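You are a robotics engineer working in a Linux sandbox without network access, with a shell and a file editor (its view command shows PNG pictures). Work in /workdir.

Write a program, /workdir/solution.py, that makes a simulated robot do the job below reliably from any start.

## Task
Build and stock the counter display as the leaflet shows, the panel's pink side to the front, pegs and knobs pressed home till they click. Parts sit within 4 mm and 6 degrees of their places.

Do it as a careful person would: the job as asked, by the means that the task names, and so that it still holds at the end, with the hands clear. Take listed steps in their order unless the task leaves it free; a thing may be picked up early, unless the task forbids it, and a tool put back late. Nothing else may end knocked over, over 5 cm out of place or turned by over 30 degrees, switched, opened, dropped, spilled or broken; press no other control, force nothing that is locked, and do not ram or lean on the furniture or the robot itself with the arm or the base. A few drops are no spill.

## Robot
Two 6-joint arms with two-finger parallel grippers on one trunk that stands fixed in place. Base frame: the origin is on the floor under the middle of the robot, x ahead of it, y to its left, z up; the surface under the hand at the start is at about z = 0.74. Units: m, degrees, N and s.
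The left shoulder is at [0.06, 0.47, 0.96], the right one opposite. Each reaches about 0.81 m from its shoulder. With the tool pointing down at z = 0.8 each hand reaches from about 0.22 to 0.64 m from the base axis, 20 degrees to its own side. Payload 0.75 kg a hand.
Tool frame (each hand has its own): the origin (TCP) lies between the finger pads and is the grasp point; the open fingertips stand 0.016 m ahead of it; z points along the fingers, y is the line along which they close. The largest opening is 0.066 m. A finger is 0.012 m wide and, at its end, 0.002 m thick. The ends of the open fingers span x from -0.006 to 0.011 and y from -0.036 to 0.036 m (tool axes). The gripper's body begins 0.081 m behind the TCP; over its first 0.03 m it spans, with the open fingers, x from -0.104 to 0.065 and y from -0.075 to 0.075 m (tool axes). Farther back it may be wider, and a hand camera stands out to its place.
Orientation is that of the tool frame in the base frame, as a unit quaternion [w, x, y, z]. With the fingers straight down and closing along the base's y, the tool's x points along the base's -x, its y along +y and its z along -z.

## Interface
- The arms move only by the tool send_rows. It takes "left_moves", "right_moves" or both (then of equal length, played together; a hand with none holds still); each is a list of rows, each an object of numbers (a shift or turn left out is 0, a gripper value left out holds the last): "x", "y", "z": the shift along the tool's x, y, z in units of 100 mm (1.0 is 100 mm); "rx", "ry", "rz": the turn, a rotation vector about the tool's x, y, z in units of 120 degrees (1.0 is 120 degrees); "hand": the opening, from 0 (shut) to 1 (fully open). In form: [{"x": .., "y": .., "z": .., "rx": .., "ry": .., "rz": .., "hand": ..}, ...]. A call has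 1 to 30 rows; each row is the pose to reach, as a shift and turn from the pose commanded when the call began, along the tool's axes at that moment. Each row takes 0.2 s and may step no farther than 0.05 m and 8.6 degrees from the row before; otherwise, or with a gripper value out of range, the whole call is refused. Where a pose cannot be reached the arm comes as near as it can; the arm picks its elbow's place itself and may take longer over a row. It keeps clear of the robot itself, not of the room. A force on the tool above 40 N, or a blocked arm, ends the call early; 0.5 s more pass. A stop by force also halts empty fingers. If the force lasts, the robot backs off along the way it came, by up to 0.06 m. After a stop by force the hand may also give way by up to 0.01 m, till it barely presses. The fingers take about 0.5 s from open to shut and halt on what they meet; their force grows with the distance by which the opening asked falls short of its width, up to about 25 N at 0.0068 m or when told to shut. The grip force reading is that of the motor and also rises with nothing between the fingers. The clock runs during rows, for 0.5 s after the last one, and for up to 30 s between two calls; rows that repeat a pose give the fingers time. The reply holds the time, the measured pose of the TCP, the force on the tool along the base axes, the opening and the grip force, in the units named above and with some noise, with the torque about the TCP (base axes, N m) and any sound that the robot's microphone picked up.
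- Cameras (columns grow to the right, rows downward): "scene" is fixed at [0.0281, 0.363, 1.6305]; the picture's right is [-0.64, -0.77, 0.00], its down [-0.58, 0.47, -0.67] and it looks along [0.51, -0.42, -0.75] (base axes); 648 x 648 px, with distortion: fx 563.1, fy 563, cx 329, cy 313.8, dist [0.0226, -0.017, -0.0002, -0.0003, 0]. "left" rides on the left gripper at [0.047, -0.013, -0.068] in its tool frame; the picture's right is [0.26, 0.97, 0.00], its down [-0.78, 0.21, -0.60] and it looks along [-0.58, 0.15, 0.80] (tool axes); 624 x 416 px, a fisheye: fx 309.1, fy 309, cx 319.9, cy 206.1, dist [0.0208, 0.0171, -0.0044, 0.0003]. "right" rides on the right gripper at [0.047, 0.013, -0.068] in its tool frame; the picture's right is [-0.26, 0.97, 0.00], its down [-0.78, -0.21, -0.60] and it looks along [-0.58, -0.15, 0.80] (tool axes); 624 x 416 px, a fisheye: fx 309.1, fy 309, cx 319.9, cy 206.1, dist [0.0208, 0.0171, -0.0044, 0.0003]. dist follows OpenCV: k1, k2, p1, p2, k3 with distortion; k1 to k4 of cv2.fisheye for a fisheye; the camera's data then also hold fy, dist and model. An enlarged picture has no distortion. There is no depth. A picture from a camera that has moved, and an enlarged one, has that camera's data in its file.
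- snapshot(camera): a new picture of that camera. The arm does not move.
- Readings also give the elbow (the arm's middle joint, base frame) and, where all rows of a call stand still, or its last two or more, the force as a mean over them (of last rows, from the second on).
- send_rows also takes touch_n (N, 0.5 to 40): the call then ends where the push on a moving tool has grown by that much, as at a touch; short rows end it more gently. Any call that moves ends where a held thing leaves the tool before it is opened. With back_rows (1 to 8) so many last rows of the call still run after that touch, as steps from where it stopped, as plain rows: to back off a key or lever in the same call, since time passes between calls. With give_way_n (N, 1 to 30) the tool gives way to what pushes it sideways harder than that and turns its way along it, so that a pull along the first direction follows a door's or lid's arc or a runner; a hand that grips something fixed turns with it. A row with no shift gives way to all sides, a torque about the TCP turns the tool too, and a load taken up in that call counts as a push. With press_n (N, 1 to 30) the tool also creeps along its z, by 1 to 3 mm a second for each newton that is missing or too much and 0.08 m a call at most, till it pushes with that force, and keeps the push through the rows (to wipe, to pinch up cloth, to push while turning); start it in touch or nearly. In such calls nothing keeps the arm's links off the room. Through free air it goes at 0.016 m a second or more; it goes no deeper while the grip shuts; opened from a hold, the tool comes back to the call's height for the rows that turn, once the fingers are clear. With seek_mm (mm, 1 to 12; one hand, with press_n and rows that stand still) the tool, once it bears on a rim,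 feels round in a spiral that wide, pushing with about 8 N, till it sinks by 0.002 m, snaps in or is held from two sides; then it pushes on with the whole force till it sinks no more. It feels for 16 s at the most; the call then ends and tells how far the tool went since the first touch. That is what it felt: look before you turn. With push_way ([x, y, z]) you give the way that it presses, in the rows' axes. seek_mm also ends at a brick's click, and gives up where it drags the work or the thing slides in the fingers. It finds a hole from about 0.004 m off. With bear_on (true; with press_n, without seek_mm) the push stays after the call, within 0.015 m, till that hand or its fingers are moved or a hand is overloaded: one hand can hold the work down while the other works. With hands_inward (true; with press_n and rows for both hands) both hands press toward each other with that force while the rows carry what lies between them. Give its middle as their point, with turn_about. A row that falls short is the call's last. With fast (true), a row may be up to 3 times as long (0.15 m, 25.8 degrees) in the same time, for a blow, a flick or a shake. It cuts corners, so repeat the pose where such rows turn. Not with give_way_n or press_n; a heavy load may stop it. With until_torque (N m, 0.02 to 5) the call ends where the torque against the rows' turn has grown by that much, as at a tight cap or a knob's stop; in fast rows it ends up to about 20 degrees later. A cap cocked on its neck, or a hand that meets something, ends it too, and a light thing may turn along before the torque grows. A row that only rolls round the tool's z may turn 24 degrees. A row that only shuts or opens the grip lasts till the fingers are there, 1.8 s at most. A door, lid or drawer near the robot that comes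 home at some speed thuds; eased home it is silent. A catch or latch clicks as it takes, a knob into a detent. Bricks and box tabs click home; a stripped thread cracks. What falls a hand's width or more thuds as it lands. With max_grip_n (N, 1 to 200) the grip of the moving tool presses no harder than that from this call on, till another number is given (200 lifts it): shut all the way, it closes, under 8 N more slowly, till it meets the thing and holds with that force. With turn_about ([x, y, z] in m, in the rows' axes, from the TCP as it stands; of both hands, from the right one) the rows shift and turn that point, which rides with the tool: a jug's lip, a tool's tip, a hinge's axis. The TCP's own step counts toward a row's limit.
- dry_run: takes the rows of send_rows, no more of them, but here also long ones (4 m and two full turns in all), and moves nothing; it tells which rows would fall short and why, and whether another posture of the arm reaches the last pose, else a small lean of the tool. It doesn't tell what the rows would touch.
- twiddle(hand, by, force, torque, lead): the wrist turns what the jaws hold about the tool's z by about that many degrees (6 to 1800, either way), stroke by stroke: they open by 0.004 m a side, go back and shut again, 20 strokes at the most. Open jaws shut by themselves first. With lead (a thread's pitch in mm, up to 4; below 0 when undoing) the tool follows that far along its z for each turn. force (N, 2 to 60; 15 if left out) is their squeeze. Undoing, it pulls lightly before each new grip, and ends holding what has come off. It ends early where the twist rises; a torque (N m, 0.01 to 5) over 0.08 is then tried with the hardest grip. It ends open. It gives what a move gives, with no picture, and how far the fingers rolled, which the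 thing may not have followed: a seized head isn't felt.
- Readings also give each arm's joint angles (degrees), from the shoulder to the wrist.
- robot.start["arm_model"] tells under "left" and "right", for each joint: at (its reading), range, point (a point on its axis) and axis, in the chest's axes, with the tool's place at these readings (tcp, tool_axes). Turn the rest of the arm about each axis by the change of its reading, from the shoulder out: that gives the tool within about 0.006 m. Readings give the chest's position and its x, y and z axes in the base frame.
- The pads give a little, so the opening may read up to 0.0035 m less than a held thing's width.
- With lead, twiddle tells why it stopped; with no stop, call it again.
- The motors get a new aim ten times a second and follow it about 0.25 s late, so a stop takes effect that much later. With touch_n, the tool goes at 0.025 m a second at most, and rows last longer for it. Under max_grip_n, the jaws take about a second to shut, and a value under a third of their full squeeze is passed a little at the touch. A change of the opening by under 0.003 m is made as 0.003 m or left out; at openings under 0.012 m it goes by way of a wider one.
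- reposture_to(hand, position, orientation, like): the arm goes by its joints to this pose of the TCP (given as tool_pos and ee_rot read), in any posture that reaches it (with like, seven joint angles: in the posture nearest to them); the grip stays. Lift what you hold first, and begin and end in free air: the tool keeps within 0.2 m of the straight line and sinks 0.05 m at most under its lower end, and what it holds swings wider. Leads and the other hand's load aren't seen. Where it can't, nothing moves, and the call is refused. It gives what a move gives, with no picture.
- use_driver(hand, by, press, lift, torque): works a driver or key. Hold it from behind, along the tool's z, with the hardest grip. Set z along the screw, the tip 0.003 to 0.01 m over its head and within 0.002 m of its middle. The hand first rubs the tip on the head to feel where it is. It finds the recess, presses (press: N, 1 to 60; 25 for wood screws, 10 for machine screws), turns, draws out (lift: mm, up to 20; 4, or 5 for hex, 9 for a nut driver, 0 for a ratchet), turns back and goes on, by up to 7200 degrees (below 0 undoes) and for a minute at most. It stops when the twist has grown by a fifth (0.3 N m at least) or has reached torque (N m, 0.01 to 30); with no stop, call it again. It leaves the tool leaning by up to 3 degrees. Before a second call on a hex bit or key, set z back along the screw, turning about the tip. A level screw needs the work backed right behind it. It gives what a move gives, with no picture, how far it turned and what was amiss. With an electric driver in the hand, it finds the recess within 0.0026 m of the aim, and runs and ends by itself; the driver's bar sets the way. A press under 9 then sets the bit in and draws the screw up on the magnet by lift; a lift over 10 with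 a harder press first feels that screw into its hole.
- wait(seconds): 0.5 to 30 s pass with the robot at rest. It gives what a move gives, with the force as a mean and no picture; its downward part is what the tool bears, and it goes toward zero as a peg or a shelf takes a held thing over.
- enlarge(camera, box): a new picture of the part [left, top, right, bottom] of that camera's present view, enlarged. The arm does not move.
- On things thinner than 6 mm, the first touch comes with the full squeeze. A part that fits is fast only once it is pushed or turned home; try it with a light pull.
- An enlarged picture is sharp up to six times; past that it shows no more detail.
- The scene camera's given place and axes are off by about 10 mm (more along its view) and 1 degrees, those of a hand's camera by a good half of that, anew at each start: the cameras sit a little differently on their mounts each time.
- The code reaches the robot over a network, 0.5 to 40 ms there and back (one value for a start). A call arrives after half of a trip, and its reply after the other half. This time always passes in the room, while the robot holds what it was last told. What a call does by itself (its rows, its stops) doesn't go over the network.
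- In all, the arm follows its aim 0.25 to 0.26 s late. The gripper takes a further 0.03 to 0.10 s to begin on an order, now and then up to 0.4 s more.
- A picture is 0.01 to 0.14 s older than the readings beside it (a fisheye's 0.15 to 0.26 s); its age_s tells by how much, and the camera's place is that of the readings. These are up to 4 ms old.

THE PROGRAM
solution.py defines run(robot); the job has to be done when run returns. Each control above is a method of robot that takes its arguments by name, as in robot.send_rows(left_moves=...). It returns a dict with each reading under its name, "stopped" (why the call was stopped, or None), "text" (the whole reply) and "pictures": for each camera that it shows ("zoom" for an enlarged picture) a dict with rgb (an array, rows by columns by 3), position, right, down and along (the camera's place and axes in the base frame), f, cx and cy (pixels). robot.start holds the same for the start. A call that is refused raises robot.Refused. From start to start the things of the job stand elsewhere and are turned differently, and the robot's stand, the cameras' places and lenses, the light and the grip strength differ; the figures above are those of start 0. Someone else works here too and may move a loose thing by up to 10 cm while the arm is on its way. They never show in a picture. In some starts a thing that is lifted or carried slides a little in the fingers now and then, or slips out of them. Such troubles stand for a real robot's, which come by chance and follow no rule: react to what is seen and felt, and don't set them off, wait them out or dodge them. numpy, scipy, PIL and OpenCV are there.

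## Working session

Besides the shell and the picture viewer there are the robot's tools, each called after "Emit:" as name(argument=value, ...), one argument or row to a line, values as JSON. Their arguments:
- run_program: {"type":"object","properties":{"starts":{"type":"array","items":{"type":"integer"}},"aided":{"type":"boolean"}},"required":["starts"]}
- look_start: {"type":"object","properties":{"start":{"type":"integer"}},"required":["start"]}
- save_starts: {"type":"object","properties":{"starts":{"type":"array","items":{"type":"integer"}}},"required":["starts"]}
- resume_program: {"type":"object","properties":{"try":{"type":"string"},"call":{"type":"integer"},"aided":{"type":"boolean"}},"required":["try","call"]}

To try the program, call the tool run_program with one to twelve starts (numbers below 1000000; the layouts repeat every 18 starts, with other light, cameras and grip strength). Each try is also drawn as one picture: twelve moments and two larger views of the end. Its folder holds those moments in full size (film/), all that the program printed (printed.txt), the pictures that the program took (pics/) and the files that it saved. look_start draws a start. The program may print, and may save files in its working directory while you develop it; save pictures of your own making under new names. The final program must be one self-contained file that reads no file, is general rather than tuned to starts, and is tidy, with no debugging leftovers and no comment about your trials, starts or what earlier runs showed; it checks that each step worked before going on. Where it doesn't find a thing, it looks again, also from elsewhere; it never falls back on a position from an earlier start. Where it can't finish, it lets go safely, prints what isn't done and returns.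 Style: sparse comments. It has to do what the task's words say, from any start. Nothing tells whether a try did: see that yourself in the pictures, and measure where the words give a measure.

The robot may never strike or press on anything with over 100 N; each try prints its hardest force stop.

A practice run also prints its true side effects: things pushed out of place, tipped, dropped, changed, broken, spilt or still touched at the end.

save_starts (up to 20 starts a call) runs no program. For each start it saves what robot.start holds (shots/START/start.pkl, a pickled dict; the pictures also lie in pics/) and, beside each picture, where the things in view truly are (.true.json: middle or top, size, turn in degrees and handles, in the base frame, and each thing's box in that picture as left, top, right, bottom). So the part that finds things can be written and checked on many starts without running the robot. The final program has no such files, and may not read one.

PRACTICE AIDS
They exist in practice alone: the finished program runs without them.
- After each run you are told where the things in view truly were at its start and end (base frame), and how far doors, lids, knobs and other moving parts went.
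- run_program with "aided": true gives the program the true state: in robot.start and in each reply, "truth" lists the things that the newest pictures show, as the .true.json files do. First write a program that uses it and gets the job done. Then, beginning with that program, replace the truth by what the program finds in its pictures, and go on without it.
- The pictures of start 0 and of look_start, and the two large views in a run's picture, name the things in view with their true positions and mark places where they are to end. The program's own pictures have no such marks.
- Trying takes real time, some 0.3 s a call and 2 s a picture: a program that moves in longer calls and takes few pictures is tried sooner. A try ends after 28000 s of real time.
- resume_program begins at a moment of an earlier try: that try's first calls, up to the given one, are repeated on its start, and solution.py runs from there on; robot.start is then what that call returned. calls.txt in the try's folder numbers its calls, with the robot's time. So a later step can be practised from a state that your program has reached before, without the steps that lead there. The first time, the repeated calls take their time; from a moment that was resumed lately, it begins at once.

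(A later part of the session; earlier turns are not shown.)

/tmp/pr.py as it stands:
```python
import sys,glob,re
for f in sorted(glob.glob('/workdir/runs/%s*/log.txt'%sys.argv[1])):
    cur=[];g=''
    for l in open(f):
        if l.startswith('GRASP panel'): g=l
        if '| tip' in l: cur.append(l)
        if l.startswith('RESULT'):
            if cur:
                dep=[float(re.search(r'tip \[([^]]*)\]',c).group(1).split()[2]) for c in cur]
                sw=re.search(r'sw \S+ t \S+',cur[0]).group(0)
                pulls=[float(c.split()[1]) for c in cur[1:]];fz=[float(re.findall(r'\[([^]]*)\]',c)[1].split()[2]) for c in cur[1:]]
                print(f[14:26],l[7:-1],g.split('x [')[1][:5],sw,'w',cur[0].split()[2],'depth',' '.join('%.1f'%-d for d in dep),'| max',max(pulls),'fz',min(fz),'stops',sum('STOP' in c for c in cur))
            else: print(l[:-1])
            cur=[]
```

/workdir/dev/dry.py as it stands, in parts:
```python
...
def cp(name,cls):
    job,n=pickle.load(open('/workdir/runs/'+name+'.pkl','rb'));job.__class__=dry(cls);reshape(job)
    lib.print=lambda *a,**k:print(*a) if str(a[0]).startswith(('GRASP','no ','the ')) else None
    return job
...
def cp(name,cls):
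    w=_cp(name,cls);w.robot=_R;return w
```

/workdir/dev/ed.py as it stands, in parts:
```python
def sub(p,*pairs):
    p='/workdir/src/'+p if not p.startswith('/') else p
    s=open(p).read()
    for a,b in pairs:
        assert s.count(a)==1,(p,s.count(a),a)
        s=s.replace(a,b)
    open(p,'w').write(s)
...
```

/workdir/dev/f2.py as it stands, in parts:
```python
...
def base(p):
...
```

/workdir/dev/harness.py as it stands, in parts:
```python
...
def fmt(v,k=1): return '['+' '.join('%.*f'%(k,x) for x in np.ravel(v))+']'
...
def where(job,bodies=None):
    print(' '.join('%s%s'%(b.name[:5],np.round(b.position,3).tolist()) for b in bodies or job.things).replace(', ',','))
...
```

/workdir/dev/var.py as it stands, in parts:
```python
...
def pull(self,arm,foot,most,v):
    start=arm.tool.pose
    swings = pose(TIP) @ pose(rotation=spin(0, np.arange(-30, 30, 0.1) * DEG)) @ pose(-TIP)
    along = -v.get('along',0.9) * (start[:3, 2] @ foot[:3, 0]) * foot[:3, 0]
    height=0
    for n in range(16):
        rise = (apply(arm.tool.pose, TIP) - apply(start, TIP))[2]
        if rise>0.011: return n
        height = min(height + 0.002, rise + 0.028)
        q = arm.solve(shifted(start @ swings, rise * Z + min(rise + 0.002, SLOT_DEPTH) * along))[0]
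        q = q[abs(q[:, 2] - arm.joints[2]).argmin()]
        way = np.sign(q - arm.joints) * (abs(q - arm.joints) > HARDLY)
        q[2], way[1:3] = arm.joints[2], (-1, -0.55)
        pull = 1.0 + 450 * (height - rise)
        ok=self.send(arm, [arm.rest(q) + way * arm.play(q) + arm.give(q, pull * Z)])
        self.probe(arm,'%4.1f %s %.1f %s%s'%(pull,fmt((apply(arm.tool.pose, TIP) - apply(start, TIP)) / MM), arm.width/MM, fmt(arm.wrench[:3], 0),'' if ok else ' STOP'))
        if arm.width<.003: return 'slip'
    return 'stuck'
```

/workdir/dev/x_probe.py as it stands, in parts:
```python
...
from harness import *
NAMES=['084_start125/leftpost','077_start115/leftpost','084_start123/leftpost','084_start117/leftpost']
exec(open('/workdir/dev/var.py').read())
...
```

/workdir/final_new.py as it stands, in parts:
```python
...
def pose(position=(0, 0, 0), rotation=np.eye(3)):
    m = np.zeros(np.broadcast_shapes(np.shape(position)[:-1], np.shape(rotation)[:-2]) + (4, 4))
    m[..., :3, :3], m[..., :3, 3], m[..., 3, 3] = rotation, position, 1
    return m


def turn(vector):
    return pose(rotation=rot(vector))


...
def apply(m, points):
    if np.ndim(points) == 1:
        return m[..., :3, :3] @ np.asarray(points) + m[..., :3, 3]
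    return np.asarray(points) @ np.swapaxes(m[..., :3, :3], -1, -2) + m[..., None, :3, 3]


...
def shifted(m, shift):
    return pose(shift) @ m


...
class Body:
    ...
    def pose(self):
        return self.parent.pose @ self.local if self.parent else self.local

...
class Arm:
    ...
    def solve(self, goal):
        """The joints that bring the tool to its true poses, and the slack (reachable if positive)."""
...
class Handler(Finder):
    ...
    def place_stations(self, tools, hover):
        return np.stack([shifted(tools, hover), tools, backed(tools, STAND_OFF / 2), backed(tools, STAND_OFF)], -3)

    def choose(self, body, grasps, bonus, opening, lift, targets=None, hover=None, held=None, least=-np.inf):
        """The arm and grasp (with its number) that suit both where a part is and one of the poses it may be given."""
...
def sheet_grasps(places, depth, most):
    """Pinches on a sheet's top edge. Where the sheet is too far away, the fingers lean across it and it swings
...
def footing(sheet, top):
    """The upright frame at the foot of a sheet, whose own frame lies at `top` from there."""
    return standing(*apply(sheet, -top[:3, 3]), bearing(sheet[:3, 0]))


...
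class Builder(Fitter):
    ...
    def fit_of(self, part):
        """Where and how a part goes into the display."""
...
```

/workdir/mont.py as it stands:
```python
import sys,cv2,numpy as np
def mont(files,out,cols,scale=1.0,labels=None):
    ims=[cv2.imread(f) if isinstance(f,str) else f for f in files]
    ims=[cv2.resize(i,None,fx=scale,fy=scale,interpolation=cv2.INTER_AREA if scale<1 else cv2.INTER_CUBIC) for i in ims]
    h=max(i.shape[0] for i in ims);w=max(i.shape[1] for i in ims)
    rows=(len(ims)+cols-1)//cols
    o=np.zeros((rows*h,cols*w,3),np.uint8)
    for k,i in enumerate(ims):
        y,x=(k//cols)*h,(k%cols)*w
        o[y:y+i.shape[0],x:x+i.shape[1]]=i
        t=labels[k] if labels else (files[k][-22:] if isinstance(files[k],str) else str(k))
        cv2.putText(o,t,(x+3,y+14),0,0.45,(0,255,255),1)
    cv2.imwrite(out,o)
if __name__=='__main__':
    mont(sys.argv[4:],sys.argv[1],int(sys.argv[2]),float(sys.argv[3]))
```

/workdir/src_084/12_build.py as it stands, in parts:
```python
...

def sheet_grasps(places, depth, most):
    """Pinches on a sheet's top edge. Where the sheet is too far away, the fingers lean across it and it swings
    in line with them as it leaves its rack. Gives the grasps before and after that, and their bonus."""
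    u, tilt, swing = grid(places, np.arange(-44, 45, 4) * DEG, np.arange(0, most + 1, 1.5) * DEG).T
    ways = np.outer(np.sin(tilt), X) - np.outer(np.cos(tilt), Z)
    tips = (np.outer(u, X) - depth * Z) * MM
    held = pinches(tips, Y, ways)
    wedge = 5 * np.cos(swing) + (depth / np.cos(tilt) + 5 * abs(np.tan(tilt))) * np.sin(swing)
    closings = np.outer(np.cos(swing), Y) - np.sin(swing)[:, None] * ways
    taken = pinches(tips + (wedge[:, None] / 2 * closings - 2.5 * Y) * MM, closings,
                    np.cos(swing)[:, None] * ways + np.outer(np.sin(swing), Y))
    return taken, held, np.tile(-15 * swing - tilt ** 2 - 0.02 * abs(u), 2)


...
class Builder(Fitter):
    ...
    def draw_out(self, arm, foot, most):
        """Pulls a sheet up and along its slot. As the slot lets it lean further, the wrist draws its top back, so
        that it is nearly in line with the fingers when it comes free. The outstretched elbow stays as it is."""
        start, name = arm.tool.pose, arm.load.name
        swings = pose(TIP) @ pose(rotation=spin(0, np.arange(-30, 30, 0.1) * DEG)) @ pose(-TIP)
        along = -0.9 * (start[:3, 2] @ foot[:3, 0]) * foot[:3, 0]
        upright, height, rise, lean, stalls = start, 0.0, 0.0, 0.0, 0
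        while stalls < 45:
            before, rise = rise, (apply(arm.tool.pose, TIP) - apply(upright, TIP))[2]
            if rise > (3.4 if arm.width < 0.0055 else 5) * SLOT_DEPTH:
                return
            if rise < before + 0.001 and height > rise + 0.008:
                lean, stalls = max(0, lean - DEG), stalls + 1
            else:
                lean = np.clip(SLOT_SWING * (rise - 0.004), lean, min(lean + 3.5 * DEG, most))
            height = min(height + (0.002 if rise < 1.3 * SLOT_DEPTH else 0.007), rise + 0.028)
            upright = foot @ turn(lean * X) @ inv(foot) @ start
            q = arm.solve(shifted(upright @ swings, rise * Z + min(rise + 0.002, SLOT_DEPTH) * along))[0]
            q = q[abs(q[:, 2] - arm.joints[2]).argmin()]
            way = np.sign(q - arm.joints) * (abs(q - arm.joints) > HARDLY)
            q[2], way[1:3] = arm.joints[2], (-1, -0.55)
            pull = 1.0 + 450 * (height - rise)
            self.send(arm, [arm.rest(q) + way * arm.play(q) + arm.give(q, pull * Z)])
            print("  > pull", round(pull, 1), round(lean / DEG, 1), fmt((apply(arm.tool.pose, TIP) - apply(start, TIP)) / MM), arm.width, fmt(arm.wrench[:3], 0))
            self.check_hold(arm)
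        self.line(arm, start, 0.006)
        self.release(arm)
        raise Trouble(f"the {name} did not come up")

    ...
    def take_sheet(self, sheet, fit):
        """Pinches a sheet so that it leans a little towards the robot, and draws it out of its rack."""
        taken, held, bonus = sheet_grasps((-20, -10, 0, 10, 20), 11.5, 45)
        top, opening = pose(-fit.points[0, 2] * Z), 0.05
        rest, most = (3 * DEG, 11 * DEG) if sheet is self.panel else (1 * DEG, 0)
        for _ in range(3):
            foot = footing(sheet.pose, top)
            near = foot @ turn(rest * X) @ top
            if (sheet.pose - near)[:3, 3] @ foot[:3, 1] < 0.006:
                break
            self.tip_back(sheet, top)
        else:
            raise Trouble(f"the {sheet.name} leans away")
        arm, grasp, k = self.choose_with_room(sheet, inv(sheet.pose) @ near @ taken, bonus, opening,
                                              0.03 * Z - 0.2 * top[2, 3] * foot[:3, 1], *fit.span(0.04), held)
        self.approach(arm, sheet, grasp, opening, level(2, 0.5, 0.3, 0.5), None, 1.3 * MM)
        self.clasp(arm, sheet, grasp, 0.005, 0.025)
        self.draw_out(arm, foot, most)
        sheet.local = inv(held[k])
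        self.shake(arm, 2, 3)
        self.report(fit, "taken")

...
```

```bash
cd /workdir/dev; cat > /tmp/t1.py <<'E'
from dry import *
from lib import *
for name in ['084_start125/leftpost','077_start115/leftpost','084_start123/leftpost','084_start117/leftpost']:
    w=cp(name,Builder);sheet=w.panel;fit=w.fit_of(sheet)
    top=pose(-fit.points[0,2]*Z);foot=footing(sheet.pose,top);near=foot@turn(3*DEG*X)@top
    print(name,fmt(sheet.position,3))
    for depth in (15,):
      taken,held,bonus=lib.sheet_grasps((-20,-10,0,10,20),depth,45)
      tilt=np.round(np.arcsin(held[:,0,2])/DEG)
      for t in (0,12,16,20,24,28,32,36,40):
        for span in (True,False):
            b=np.where(tilt==t,bonus,-np.inf)
            lib.print=lambda *a,**k:None
            try:
                a=(fit.span(0.04) if span else (None,None))
                arm,g,k=w.choose(sheet,inv(sheet.pose)@near@taken,b,0.05,0.03*Z-0.2*top[2,3]*foot[:3,1],*a,held)
                q=arm.solve(sheet.pose@g)[0]
                st=w.place_stations(fit.span(0.04)[0]@held[k],fit.span(0.04)[1])
                qs,sl=arm.solve(st)
                print(t,span,arm.side,'u',fmt(apply(held[k],TIP)/MM,0),'sw %.1f'%(np.arcsin(taken[k][1,2])/DEG),'x',fmt(g[:3,0],2),fmt(q/DEG,0),'place',fmt(qs[0,0]/DEG,0),fmt(sl.min()/DEG))
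            except NoHold: print(t,span,'none')
E
../py /tmp/t1.py
```

```text
084_start125/leftpost [0.743 0.204 0.876]
0 True none
0 False left u [-20 0 -15] sw 40.5 x [1.00 0.00 0.00] [24 62 33 -23 47 126] place [52 44 11 1 125 146] [-51.7]
12 True none
12 False left u [-20 0 -15] sw 36.0 x [0.98 -0.00 0.21] [20 60 35 -5 45 118] place [50 43 11 9 116 148] [-20.4]
16 True none
16 False left u [-20 0 -15] sw 34.5 x [0.96 -0.00 0.28] [19 60 35 2 45 114] place [49 43 11 11 114 148] [-10.6]
20 True none
20 False left u [-20 0 -15] sw 33.0 x [0.94 -0.00 0.35] [18 61 34 8 45 111] place [47 36 24 14 104 146] [-1.2]
24 True left u [-20 0 -15] sw 33.0 x [-0.91 0.00 -0.41] [17 60 36 13 43 -71] place [47 32 32 16 97 -35] [7.8]
24 False left u [-20 0 -15] sw 31.5 x [0.91 -0.00 0.41] [16 61 34 14 46 108] place [46 29 37 16 95 144] [8.1]
28 True left u [-20 0 -15] sw 31.5 x [-0.88 0.00 -0.47] [16 61 35 20 44 -75] place [46 27 42 19 90 -37] [19.4]
28 False left u [-20 0 -15] sw 30.0 x [0.88 -0.00 0.47] [15 62 33 21 47 104] place [45 25 46 19 88 142] [15.1]
32 True left u [0 0 -15] sw 31.5 x [-0.85 0.00 -0.53] [17 62 33 24 43 -75] place [46 27 42 21 85 -37] [19.5]
32 False left u [-10 0 -15] sw 30.0 x [0.85 -0.00 0.53] [15 62 33 26 45 102] place [45 23 50 22 83 140] [20.4]
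36 True left u [0 0 -15] sw 31.5 x [-0.81 0.00 -0.59] [16 62 36 31 41 -79] place [45 24 50 24 79 -40] [31.5]
36 False left u [-20 0 -15] sw 28.5 x [0.81 -0.00 0.59] [13 63 34 33 47 97] place [43 18 59 25 76 136] [26.7]
40 True left u [0 0 -15] sw 30.0 x [-0.76 0.00 -0.65] [14 63 35 37 43 -83] place [44 21 57 28 73 -43] [30.7]
40 False left u [-10 0 -15] sw 28.5 x [0.76 -0.00 0.65] [13 63 34 38 46 95] place [43 18 62 29 72 134] [30.1]
077_start115/leftpost [0.744 0.204 0.873]
0 True none
0 False left u [-20 0 -15] sw 40.5 x [1.00 -0.00 -0.00] [23 62 33 -20 47 126] place [52 44 11 3 125 145] [-54.5]
12 True none
12 False left u [-20 0 -15] sw 36.0 x [0.98 -0.00 0.21] [20 61 35 -2 45 118] place [49 43 11 12 117 147] [-23.7]
16 True none
16 False left u [-20 0 -15] sw 34.5 x [0.96 -0.00 0.27] [18 61 34 4 45 115] place [48 43 11 14 114 147] [-12.8]
20 True none
20 False left u [-20 0 -15] sw 33.0 x [0.94 -0.00 0.34] [17 61 34 10 45 111] place [46 41 14 17 110 147] [-6.6]
24 True left u [-20 0 -15] sw 33.0 x [-0.91 0.00 -0.41] [16 61 36 16 44 -71] place [46 34 28 19 100 -35] [4.4]
24 False left u [-20 0 -15] sw 31.5 x [0.91 -0.00 0.41] [16 62 33 17 46 108] place [45 31 34 19 97 143] [6.0]
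28 True left u [-20 0 -15] sw 31.5 x [-0.88 0.00 -0.47] [15 61 35 22 45 -74] place [45 28 40 22 91 -38] [15.8]
28 False left u [-10 0 -15] sw 31.5 x [0.88 -0.00 0.47] [15 62 34 22 45 106] place [45 29 39 22 91 142] [11.9]
32 True left u [0 0 -15] sw 31.5 x [-0.85 0.00 -0.53] [16 63 33 26 44 -74] place [45 29 40 24 87 -38] [16.0]
32 False left u [-20 0 -15] sw 30.0 x [0.85 -0.00 0.53] [13 62 35 30 45 101] place [43 23 51 25 83 139] [19.5]
36 True left u [0 0 -15] sw 31.5 x [-0.81 0.01 -0.59] [15 62 35 33 42 -79] place [44 25 48 28 81 -41] [27.7]
36 False left u [-20 0 -15] sw 28.5 x [0.81 -0.01 0.59] [12 63 33 35 47 98] place [42 20 57 29 78 136] [25.0]
40 True left u [0 0 -15] sw 30.0 x [-0.77 0.01 -0.64] [13 64 34 40 44 -82] place [43 22 55 31 75 -44] [32.7]
40 False left u [-10 0 -15] sw 28.5 x [0.77 -0.01 0.64] [12 64 33 41 46 96] place [42 19 61 32 73 134] [29.7]
084_start123/leftpost [0.752 0.201 0.877]
0 True none
0 False left u [-20 0 -15] sw 43.5 x [1.00 0.00 0.00] [25 63 33 -28 45 125] place [53 45 12 -2 125 141] [-60.5]
12 True none
12 False left u [-20 0 -15] sw 39.0 x [0.98 0.00 0.21] [21 61 35 -10 43 117] place [50 43 12 7 117 143] [-29.9]
16 True none
16 False left u [-20 0 -15] sw 37.5 x [0.96 0.00 0.28] [20 61 35 -3 43 114] place [49 43 12 10 114 143] [-19.1]
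20 True none
20 False left u [-20 0 -15] sw 36.0 x [0.94 0.00 0.35] [19 61 34 4 43 110] place [48 43 12 13 111 143] [-8.4]
24 True none
24 False left u [-20 0 -15] sw 34.5 x [0.91 0.00 0.41] [18 62 34 10 44 107] place [47 35 27 15 101 141] [1.8]
28 True left u [-20 0 -15] sw 34.5 x [-0.88 -0.00 -0.47] [17 62 35 16 42 -75] place [47 32 34 18 95 -41] [8.5]
28 False left u [-20 0 -15] sw 33.0 x [0.88 0.00 0.47] [16 63 33 17 45 103] place [46 29 39 18 93 138] [10.5]
32 True left u [0 0 -15] sw 34.5 x [-0.85 -0.00 -0.53] [18 63 32 20 42 -75] place [47 33 34 20 91 -40] [8.7]
32 False left u [-10 0 -15] sw 33.0 x [0.85 0.00 0.53] [16 63 33 22 43 102] place [46 27 44 20 87 137] [16.1]
36 True left u [0 0 -15] sw 34.5 x [-0.81 -0.00 -0.59] [17 63 35 27 39 -80] place [46 28 44 23 83 -43] [20.4]
36 False left u [-20 0 -15] sw 31.5 x [0.81 0.00 0.59] [14 63 34 30 44 96] place [44 22 55 24 80 133] [22.9]
40 True left u [0 0 -15] sw 33.0 x [-0.76 -0.00 -0.65] [16 64 34 34 41 -83] place [45 24 52 27 77 -47] [32.0]
40 False left u [-10 0 -15] sw 31.5 x [0.76 0.00 0.65] [14 64 34 35 43 94] place [44 21 58 28 75 131] [27.7]
084_start117/leftpost [0.747 0.202 0.876]
0 True none
0 False left u [-20 0 -15] sw 42.0 x [1.00 0.00 0.01] [26 61 36 -28 43 128] place [54 45 11 -2 124 145] [-59.2]
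12 True none
12 False left u [-20 0 -15] sw 36.0 x [0.98 -0.00 0.21] [22 61 34 -8 45 118] place [51 43 11 6 115 147] [-28.1]
16 True none
16 False left u [-20 0 -15] sw 34.5 x [0.96 -0.00 0.28] [20 61 34 -1 44 115] place [50 43 11 9 112 147] [-17.1]
20 True none
20 False left u [-20 0 -15] sw 33.0 x [0.94 -0.00 0.35] [19 62 33 5 45 111] place [49 43 11 12 110 147] [-6.5]
24 True none
24 False left u [-20 0 -15] sw 31.5 x [0.91 -0.00 0.41] [17 62 33 11 45 108] place [47 34 30 14 98 144] [5.3]
28 True left u [-20 0 -15] sw 31.5 x [-0.88 0.00 -0.47] [17 62 34 17 44 -74] place [47 31 36 16 92 -37] [11.2]
28 False left u [-10 0 -15] sw 31.5 x [0.88 -0.00 0.47] [17 62 33 16 44 106] place [47 31 36 16 91 143] [11.3]
32 True left u [0 0 -15] sw 33.0 x [-0.85 0.00 -0.53] [18 62 36 21 39 -74] place [47 31 36 19 88 -37] [11.3]
32 False left u [-20 0 -15] sw 30.0 x [0.85 -0.00 0.53] [15 62 35 24 44 101] place [45 24 49 20 83 139] [20.0]
36 True left u [0 0 -15] sw 31.5 x [-0.81 0.00 -0.59] [17 63 35 27 41 -78] place [46 27 45 22 80 -40] [23.2]
36 False left u [-20 0 -15] sw 28.5 x [0.81 -0.00 0.59] [14 63 33 30 46 98] place [44 21 56 23 77 136] [25.8]
40 True left u [0 0 -15] sw 30.0 x [-0.76 0.00 -0.65] [15 64 33 34 43 -82] place [45 24 53 25 74 -43] [31.4]
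40 False left u [-10 0 -15] sw 28.5 x [0.76 -0.00 0.65] [14 64 33 35 45 96] place [44 20 59 26 72 134] [30.6]
```

```bash
cd /workdir; sed -i '1s/.*/VARIANTS=[dict(d=14,t=28),dict(d=14,t=24),dict(d=12.5,t=28),dict(d=15.5,t=24),dict(d=14,t=28),dict(d=14,t=24),dict(d=12.5,t=28),dict(d=15.5,t=28)]/; s/if rise>0.011: return n/if rise>0.008: return n/' dev/var.py; cp dev/x_probe.py solution.py
```

```text
(no output)
```

Emit:
resume_program(
  try="084_start125",
  call=212,
  aided=true,
)

```text
start 125: the program ran to its end; ended at 755 s after 233 calls; force stops 1, the hardest at 40 N; side effects: none; picture: runs/088_start125/film.png
truly, at the start (base frame, m): display base middle [0.581, -0.085, 0.757], turned -90.0 degrees; grooved post middle [0.555, 0.28, 0.854], turned -180.0 degrees; grooved post middle [0.555, 0.21, 0.854], turned -180.0 degrees; pink peg panel middle [0.746, 0.2, 0.81], turned -90.0 degrees; header sign middle [0.695, 0.2, 0.769], turned -90.0 degrees; red hair tie card middle [0.625, -0.442, 0.784], turned -90.0 degrees; yellow hair tie card middle [0.565, -0.358, 0.784], turned -90.0 degrees; blue hair tie card middle [0.625, -0.358, 0.784], turned -90.0 degrees; purple hair tie card middle [0.565, -0.442, 0.784], turned -90.0 degrees; black elastics tub middle [0.723, -0.232, 0.761], turned -128.0 degrees; orange elastics tub middle [0.36, -0.066, 0.761], turned -84.0 degrees; green elastics tub middle [0.376, 0.312, 0.761], turned 134.0 degrees; pink post knob middle [0.46, 0.248, 0.76], turned -90.0 degrees; pink post knob middle [0.444, 0.078, 0.752], turned 52.0 degrees; display peg middle [0.466, -0.331, 0.761], turned -90.0 degrees; display peg middle [0.466, -0.377, 0.761], turned -90.0 degrees
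truly, at the end (base frame, m): display base middle [0.341, 0.012, 0.757], turned -87.0 degrees; grooved post middle [0.383, 0.156, 0.858], turned -87.0 degrees; grooved post middle [0.395, -0.128, 0.858], turned 93.0 degrees; pink peg panel middle [0.749, 0.198, 0.81], turned -90.0 degrees; header sign middle [0.695, 0.2, 0.769], turned -90.0 degrees; red hair tie card middle [0.625, -0.442, 0.784], turned -90.0 degrees; yellow hair tie card middle [0.565, -0.358, 0.784], turned -90.0 degrees; blue hair tie card middle [0.625, -0.358, 0.784], turned -90.0 degrees; purple hair tie card middle [0.565, -0.442, 0.784], turned -90.0 degrees; black elastics tub middle [0.723, -0.232, 0.761], turned -128.0 degrees; orange elastics tub middle [0.281, -0.283, 0.761], turned 83.0 degrees; green elastics tub middle [0.376, 0.312, 0.761], turned 134.0 degrees; pink post knob middle [0.46, 0.248, 0.76], turned -90.0 degrees; pink post knob middle [0.301, 0.256, 0.752], turned -151.0 degrees; display peg middle [0.466, -0.331, 0.761], turned -90.0 degrees; display peg middle [0.466, -0.377, 0.761], turned -90.0 degrees
```

```bash
cd /workdir; python3 /tmp/pr.py 088
```

```text
088_start125 {'d': 14, 't': 28} 7 -0.88 sw 30.7 t 27.0 w 10.6 depth 8.2 8.2 8.0 7.9 7.7 7.7 7.6 7.5 | max 4.0 fz -11.0 stops 0
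088_start125 {'d': 14, 't': 24} 3 -0.91 sw 35.0 t 22.5 w 11.7 depth 12.5 12.0 9.7 9.2 | max 2.8 fz -8.0 stops 0
088_start125 {'d': 12.5, 't': 28} 5 -0.88 sw 31.0 t 25.6 w 11.4 depth 9.8 9.5 9.0 8.7 8.4 8.2 | max 2.7 fz -9.0 stops 0
088_start125 {'d': 15.5, 't': 24} 7 -0.91 sw 32.7 t 21.9 w 11.2 depth 9.1 8.7 8.5 8.4 8.1 8.0 8.0 7.9 | max 3.7 fz -11.0 stops 0
088_start125 {'d': 14, 't': 28} 5 -0.88 sw 32.0 t 25.6 w 11.5 depth 11.8 9.9 9.3 8.8 8.5 8.2 | max 2.6 fz -8.0 stops 0
088_start125 {'d': 14, 't': 24} 5 -0.91 sw 32.5 t 21.6 w 11.5 depth 10.0 9.5 9.3 9.2 9.1 8.7 | max 3.2 fz -10.0 stops 0
088_start125 {'d': 12.5, 't': 28} 8 -0.88 sw 31.8 t 26.1 w 10.9 depth 8.1 7.9 7.6 7.5 7.5 7.3 7.3 7.1 7.1 | max 5.0 fz -9.0 stops 1
088_start125 {'d': 15.5, 't': 28} 7 -0.88 sw 30.6 t 25.4 w 12.0 depth 11.3 10.8 9.7 9.3 9.1 9.0 8.9 8.7 | max 5.2 fz -12.0 stops 0
```

```bash
cd /workdir; python3 /tmp/pl.py "084"; python3 /tmp/pl.py "077"
```

```text
084_start126 h 0.81 u-21.2 g22.8 sw 20 tilt 36 n 50 max 13.6 st11 w 8.7 4.2 x -1.4 -3.7 
084_start122 h 0.85 u-11.0 g23.3 sw 19 tilt 32 n 19 max  8.0 st 1 w 7.0 3.8 x -2.1 -1.6 
084_start118 h -0.81 u-10.7 g24.5 sw 17 tilt 36 n 20 max 12.4 st 3 w 6.3 3.9 x -2.2 -4.0 
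084_start116 h 0.85 u-10.8 g26.7 sw 19 tilt 32 n 27 max 13.6 st 3 w 7.7 3.8 x -1.5 -1.5 
084_start117 h 0.81 u-21.0 g29.5 sw 16 tilt 36 n 25 max 13.6 st 2 w 6.5 3.7 x -2.8 -2.7 
084_start120 h -0.76 u-10.9 g33.3 sw 15 tilt 40 n 13 max  3.7 st 0 w 6.2 3.9 x -2.0 -3.3 
084_start119 h 0.81 u-20.7 g33.4 sw 13 tilt 36 n 18 max 12.0 st 0 w 6.3 4.0 x -2.0 -2.1 
084_start121 h 0.85 u-10.7 g33.4 sw 15 tilt 32 n 12 max  3.1 st 0 w 5.8 3.8 x -2.9 -3.8 
084_start119 h 0.85 u-10.8 g33.5 sw 15 tilt 32 n 60 max 13.6 st16 w 6.5 7.0 x -3.8 -2.1 the header did not come up
084_start127 h 0.81 u-20.6 g33.5 sw 14 tilt 36 n 12 max  4.0 st 0 w 6.3 4.0 x -0.8 -2.3 
084_start123 h -0.76 u-11.3 g33.6 sw 19 tilt 40 n 20 max 11.5 st 1 w 7.0 4.0 x -2.4 -2.6 
084_start124 h 0.85 u-10.6 g33.6 sw 14 tilt 32 n 13 max  3.4 st 0 w 5.3 3.8 x -0.9 -2.3 
084_start126 p -0.81 u-2.8 g22.8 sw 36 tilt 36 n 11 max  4.5 st 0 w 12.3 4.5 x -0.5 -6.1 
084_start122 p -0.81 u-2.8 g23.3 sw 33 tilt 37 n 15 max  4.1 st 0 w 11.5 4.5 x -0.5 -2.7 
084_start118 p -0.81 u-2.7 g24.5 sw 31 tilt 36 n 14 max  6.0 st 1 w 10.8 4.5 x -1.5 -9.2 
084_start116 p -0.81 u-2.3 g26.8 sw 33 tilt 36 n 22 max 13.6 st 3 w 11.5 4.5 x -0.1 -12.0 
084_start117 p -0.81 u-2.3 g29.2 sw 29 tilt 35 n 16 max  7.7 st 2 w 10.9 4.1 x -1.8 -11.7 
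084_start117 p -0.81 u-2.7 g29.5 sw 32 tilt 36 n 10 max  5.8 st 2 w 11.2 0.0 x -2.3 -7.9 the panel is not where it was
084_start120 p -0.80 u-3.5 g33.2 sw 30 tilt 37 n 12 max  3.6 st 0 w 10.6 4.2 x -1.5 -21.4 
084_start121 p -0.81 u-2.1 g33.3 sw 31 tilt 36 n 14 max  4.8 st 0 w 11.0 4.3 x -0.9 -9.4 
084_start125 p -0.81 u-2.5 g33.3 sw 30 tilt 36 n 13 max  8.8 st 3 w 10.2 0.0 x -1.5 -3.1 the panel is not where it was
084_start119 p -0.81 u-2.4 g33.4 sw 31 tilt 36 n 15 max  7.4 st 1 w 11.0 4.1 x -0.4 -11.9 
084_start124 p -0.81 u-2.4 g33.4 sw 29 tilt 36 n 16 max  6.7 st 0 w 10.9 4.2 x -2.0 -17.0 
084_start125 p -0.81 u-2.1 g33.4 sw 29 tilt 35 n 10 max  5.9 st 1 w 10.8 0.0 x -0.5 -9.5 the panel is not where it was
084_start125 p -0.81 u-2.0 g33.4 sw 28 tilt 35 n 10 max  7.8 st 3 w 10.3 0.0 x -1.2 -4.4 the panel is not where it was
084_start125 p -0.81 u-2.0 g33.5 sw 28 tilt 35 n 12 max  5.8 st 2 w 10.3 0.0 x -1.7 -12.8 the panel is not where it was
084_start125 p -0.81 u-2.1 g33.6 sw 29 tilt 35 n 12 max  7.4 st 3 w 10.9 0.0 x -1.2 -9.9 the panel is not where it was
084_start127 p -0.81 u-1.8 g33.6 sw 30 tilt 36 n 13 max  8.1 st 0 w 10.5 4.3 x -0.8 -14.9 
084_start123 p -0.81 u-2.8 g33.8 sw 35 tilt 36 n 21 max 13.6 st 3 w 12.5 0.0 x -0.6 -13.9 the panel is not where it was
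084_start123 p -0.81 u-2.3 g33.8 sw 34 tilt 36 n 13 max  5.1 st 0 w 13.0 4.2 x -1.8 -6.7 
084_start125 p -0.81 u-2.0 g33.8 sw 28 tilt 35 n 13 max  8.1 st 4 w 10.6 0.0 x -0.6 -7.4 the panel is not where it was
077_start113 h 0.81 u-20.7 g21.2 sw 14 tilt 36 n 10 max  3.8 st 1 w 5.8 4.1 x -1.6 -1.4 
077_start109 h 0.81 u-20.5 g27.3 sw 14 tilt 35 n 12 max  4.4 st 0 w 5.4 3.9 x -2.1 -1.7 
077_start114 h 0.81 u-20.7 g28.4 sw 15 tilt 35 n 23 max 13.6 st 5 w 5.9 4.0 x -3.1 -2.8 
077_start105 h 0.81 u-21.2 g31.6 sw 19 tilt 36 n 17 max  7.4 st 0 w 7.5 3.8 x -1.6 -3.2 
077_start107 h 0.85 u-10.7 g32.6 sw 17 tilt 32 n 23 max 13.6 st 4 w 6.1 3.8 x -2.0 -4.5 
077_start110 h 0.85 u-10.6 g33.5 sw 15 tilt 32 n 15 max  5.1 st 0 w 5.4 3.7 x -2.5 -4.6 
077_start111 h -0.77 u-10.7 g33.5 sw 14 tilt 40 n 15 max  5.5 st 0 w 5.9 3.8 x -2.7 -2.4 
077_start104 h 0.81 u-21.0 g33.6 sw 18 tilt 36 n 40 max 13.6 st 4 w 6.4 5.6 x -1.5 -3.5 the header did not come up
077_start108 h 0.81 u-21.4 g33.6 sw 21 tilt 36 n 33 max 13.6 st 4 w 7.7 4.0 x -1.3 -2.6 
077_start112 h 0.85 u-10.8 g33.6 sw 16 tilt 32 n 24 max 13.2 st 4 w 5.5 4.0 x -1.2 -2.5 
077_start106 h 0.85 u-0.6 g33.8 sw 14 tilt 32 n 31 max 13.6 st10 w 5.8 3.8 x -1.3 -2.4 
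077_start113 p -0.81 u-1.7 g21.7 sw 30 tilt 36 n 15 max  9.3 st 2 w 12.2 4.6 x -0.8 -1.3 
077_start109 p -0.81 u-2.6 g27.3 sw 31 tilt 36 n 14 max  4.7 st 0 w 10.8 4.5 x -0.4 -13.5 
077_start114 p -0.78 u-7.4 g28.6 sw 30 tilt 39 n 15 max  7.5 st 0 w 10.8 4.4 x -0.1 -10.4 
077_start105 p -0.81 u-2.6 g31.5 sw 35 tilt 37 n 20 max 13.6 st 1 w 11.6 4.3 x -1.3 -15.5 
077_start107 p -0.81 u-1.9 g32.5 sw 31 tilt 36 n 12 max  3.9 st 0 w 11.2 4.2 x -0.9 -10.3 
077_start112 p -0.81 u-2.4 g33.4 sw 29 tilt 37 n 17 max  5.9 st 1 w 10.7 4.3 x -1.5 -17.2 
077_start104 p -0.81 u-2.5 g33.5 sw 33 tilt 36 n 24 max 13.6 st 7 w 11.2 4.0 x -0.9 -12.5 
077_start106 p -0.81 u-1.5 g33.5 sw 29 tilt 36 n 15 max  6.2 st 0 w 10.9 4.2 x -1.2 -10.1 
077_start115 p -0.81 u-1.9 g33.5 sw 32 tilt 36 n 19 max 13.6 st 7 w 12.1 0.0 x -1.1 -7.9 the panel is not where it was
077_start110 p -0.81 u-1.9 g33.6 sw 30 tilt 36 n 15 max  6.9 st 1 w 10.5 4.4 x -0.7 -0.3 
077_start111 p -0.79 u-4.9 g33.6 sw 29 tilt 37 n 15 max  4.6 st 0 w 10.9 4.2 x -1.9 -5.4 
077_start108 p -0.81 u-2.9 g33.7 sw 36 tilt 36 n 15 max  5.3 st 0 w 12.1 4.4 x -1.0 -6.5 
```

```bash
cd /workdir/dev; cat > /tmp/e.py <<'E'
from ed import *
sub('12_build.py',
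('def sheet_grasps(places, depth, most):','def sheet_grasps(places, depth, most, slant=1.0):'),
('return taken, held, np.tile(-15 * swing - tilt ** 2 - 0.02 * abs(u), 2)',
 'return taken, held, np.tile(-15 * swing - tilt ** 2 - 20 * np.maximum(abs(tilt) - slant, 0) - 0.02 * abs(u), 2)'),
('''        taken, held, bonus = sheet_grasps((-20, -10, 0, 10, 20), 11.5, 45)
        top, opening = pose(-fit.points[0, 2] * Z), 0.05
        rest, most = (3 * DEG, 11 * DEG) if sheet is self.panel else (1 * DEG, 0)
''','''        creep, slant, rest, most = (3, 28 * DEG, 3 * DEG, 11 * DEG) if sheet is self.panel else (0, 1, 1 * DEG, 0)
        taken, held, bonus = sheet_grasps((-20, -10, 0, 10, 20), 11.5 + creep, 45, slant)
        held, top, opening = shifted(held, creep * MM * Z), pose(-fit.points[0, 2] * Z), 0.05
'''),
('upright, height, rise, lean, stalls = start, 0.0, 0.0, 0.0, 0','upright, height, rise, lean, stalls = start, 0.001, 0.0, 0.0, 0'),
)
E
../py /tmp/e.py; cat > /tmp/t1.py <<'E'
from dry import *
from lib import *
import glob
for name in sorted(glob.glob('/workdir/runs/084_start*/leftpost.pkl')+glob.glob('/workdir/runs/077_start*/leftpost.pkl')):
    name=name[14:-4]
    w=cp(name,Builder);sheet=w.panel;fit=w.fit_of(sheet)
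    top=pose(-fit.points[0,2]*Z);foot=footing(sheet.pose,top);near=foot@turn(3*DEG*X)@top
    taken,held,bonus=lib.sheet_grasps((-20,-10,0,10,20),14.5,45,28*DEG);held=shifted(held,.003*Z)
    tilt=np.round(np.arcsin(held[:,0,2])/DEG)
    lib.print=lambda *a,**k:None
    try:
        arm,g,k=w.choose(sheet,inv(sheet.pose)@near@taken,bonus,0.05,0.03*Z-0.2*top[2,3]*foot[:3,1],*fit.span(0.04),held)
        q=arm.solve(sheet.pose@g)[0]
        st=w.place_stations(fit.span(0.04)[0]@held[k],fit.span(0.04)[1])
        qs,sl=arm.solve(st)
        print(name[:12],fmt(w.base.position,3),fmt(sheet.position,3),tilt[k],'u',fmt(apply(held[k],TIP)/MM,0),'sw %.1f'%(np.arcsin(taken[k][1,2])/DEG),'x %.2f'%g[0,0],'place',fmt(qs[0,0]/DEG,0),fmt(sl.min()/DEG))
    except NoHold: print(name,'none')
E
../py /tmp/t1.py
```

```text
077_start104 [0.341 0.016 0.775] [0.749 0.192 0.875] 28.0 u [-20 0 -12] sw 34.5 x -0.88 place [47 29 38 13 94 -41] [13.4]
077_start105 [0.338 0.013 0.774] [0.753 0.201 0.877] 28.0 u [-20 0 -12] sw 34.5 x -0.88 place [47 30 37 17 94 -40] [11.8]
077_start106 [0.345 0.015 0.774] [0.749 0.252 0.875] 28.0 u [-20 0 -12] sw 28.5 x -0.88 place [47 30 36 16 93 -41] [11.4]
077_start107 [0.332 0.016 0.774] [0.745 0.204 0.876] 28.0 u [-20 0 -12] sw 31.5 x -0.88 place [46 28 39 21 92 -41] [15.7]
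077_start108 [0.339 0.017 0.774] [0.752 0.190 0.877] 28.0 u [-20 0 -12] sw 36.0 x -0.88 place [46 28 39 15 95 -40] [15.3]
077_start109 [0.342 0.014 0.774] [0.743 0.208 0.875] 28.0 u [-20 0 -12] sw 30.0 x -0.88 place [46 28 39 21 90 -36] [15.0]
077_start110 [0.336 0.014 0.774] [0.742 0.205 0.876] 28.0 u [-20 0 -12] sw 30.0 x -0.88 place [46 28 40 22 91 -41] [15.2]
077_start111 [0.342 0.010 0.774] [0.743 0.194 0.877] 28.0 u [-20 0 -12] sw 28.5 x -0.87 place [47 27 42 18 88 -38] [18.0]
077_start112 [0.343 0.016 0.775] [0.743 0.202 0.876] 28.0 u [-20 0 -12] sw 30.0 x -0.88 place [47 27 41 15 88 -36] [17.7]
077_start113 [0.345 0.012 0.775] [0.746 0.209 0.875] 28.0 u [-20 0 -12] sw 30.0 x -0.88 place [46 30 36 20 92 -40] [11.9]
077_start114 [0.340 0.012 0.774] [0.743 0.194 0.877] 28.0 u [-20 0 -12] sw 28.5 x -0.86 place [47 28 40 16 90 -35] [16.2]
077_start115 [0.341 0.011 0.774] [0.744 0.204 0.873] 28.0 u [-20 0 -12] sw 31.5 x -0.88 place [45 29 38 22 93 -37] [13.8]
084_start116 [0.337 0.015 0.774] [0.749 0.198 0.875] 28.0 u [-20 0 -12] sw 33.0 x -0.88 place [45 27 40 19 93 -38] [16.7]
084_start117 [0.343 0.013 0.774] [0.747 0.202 0.876] 28.0 u [-20 0 -12] sw 31.5 x -0.88 place [47 31 34 16 93 -37] [9.2]
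084_start118 [0.336 0.014 0.775] [0.746 0.195 0.875] 28.0 u [-20 0 -12] sw 31.5 x -0.88 place [47 25 44 17 88 -36] [21.6]
084_start119 [0.346 0.015 0.774] [0.745 0.196 0.875] 28.0 u [-20 0 -12] sw 30.0 x -0.88 place [47 31 35 16 93 -41] [10.0]
084_start120 [0.340 0.008 0.774] [0.749 0.198 0.877] 28.0 u [-20 0 -12] sw 30.0 x -0.88 place [47 26 43 18 87 -37] [19.7]
084_start121 [0.341 0.014 0.774] [0.740 0.203 0.875] 28.0 u [-20 0 -12] sw 31.5 x -0.88 place [46 28 39 19 90 -37] [15.3]
084_start122 [0.342 0.012 0.775] [0.749 0.192 0.875] 28.0 u [-20 0 -12] sw 34.5 x -0.88 place [48 29 39 12 93 -39] [14.5]
084_start123 [0.344 0.008 0.774] [0.752 0.201 0.877] 28.0 u [-20 0 -12] sw 34.5 x -0.88 place [47 33 32 18 96 -40] [6.5]
084_start124 [0.343 0.014 0.774] [0.750 0.249 0.878] 28.0 u [-20 0 -12] sw 28.5 x -0.88 place [47 29 38 16 92 -40] [13.8]
084_start125 [0.341 0.016 0.775] [0.743 0.204 0.876] 28.0 u [-20 0 -12] sw 31.5 x -0.88 place [46 27 41 19 91 -37] [17.4]
084_start126 [0.340 0.009 0.774] [0.752 0.187 0.877] 28.0 u [-20 0 -12] sw 36.0 x -0.88 place [47 31 35 15 96 -39] [10.0]
084_start127 [0.340 0.015 0.774] [0.743 0.201 0.876] 28.0 u [-20 0 -12] sw 30.0 x -0.88 place [45 28 40 21 90 -35] [16.3]
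```

```bash
cd /workdir; cp solution_dev.py solution.py; cat solution.py; rm -rf src_089; cp -r src src_089
```

```text
import sys; sys.path.insert(0,'/workdir/dev')
from harness import *
def run(robot):
    w=begin(robot,Builder);lib.TRIES=6
    print(steps(w,w.steps()))
```

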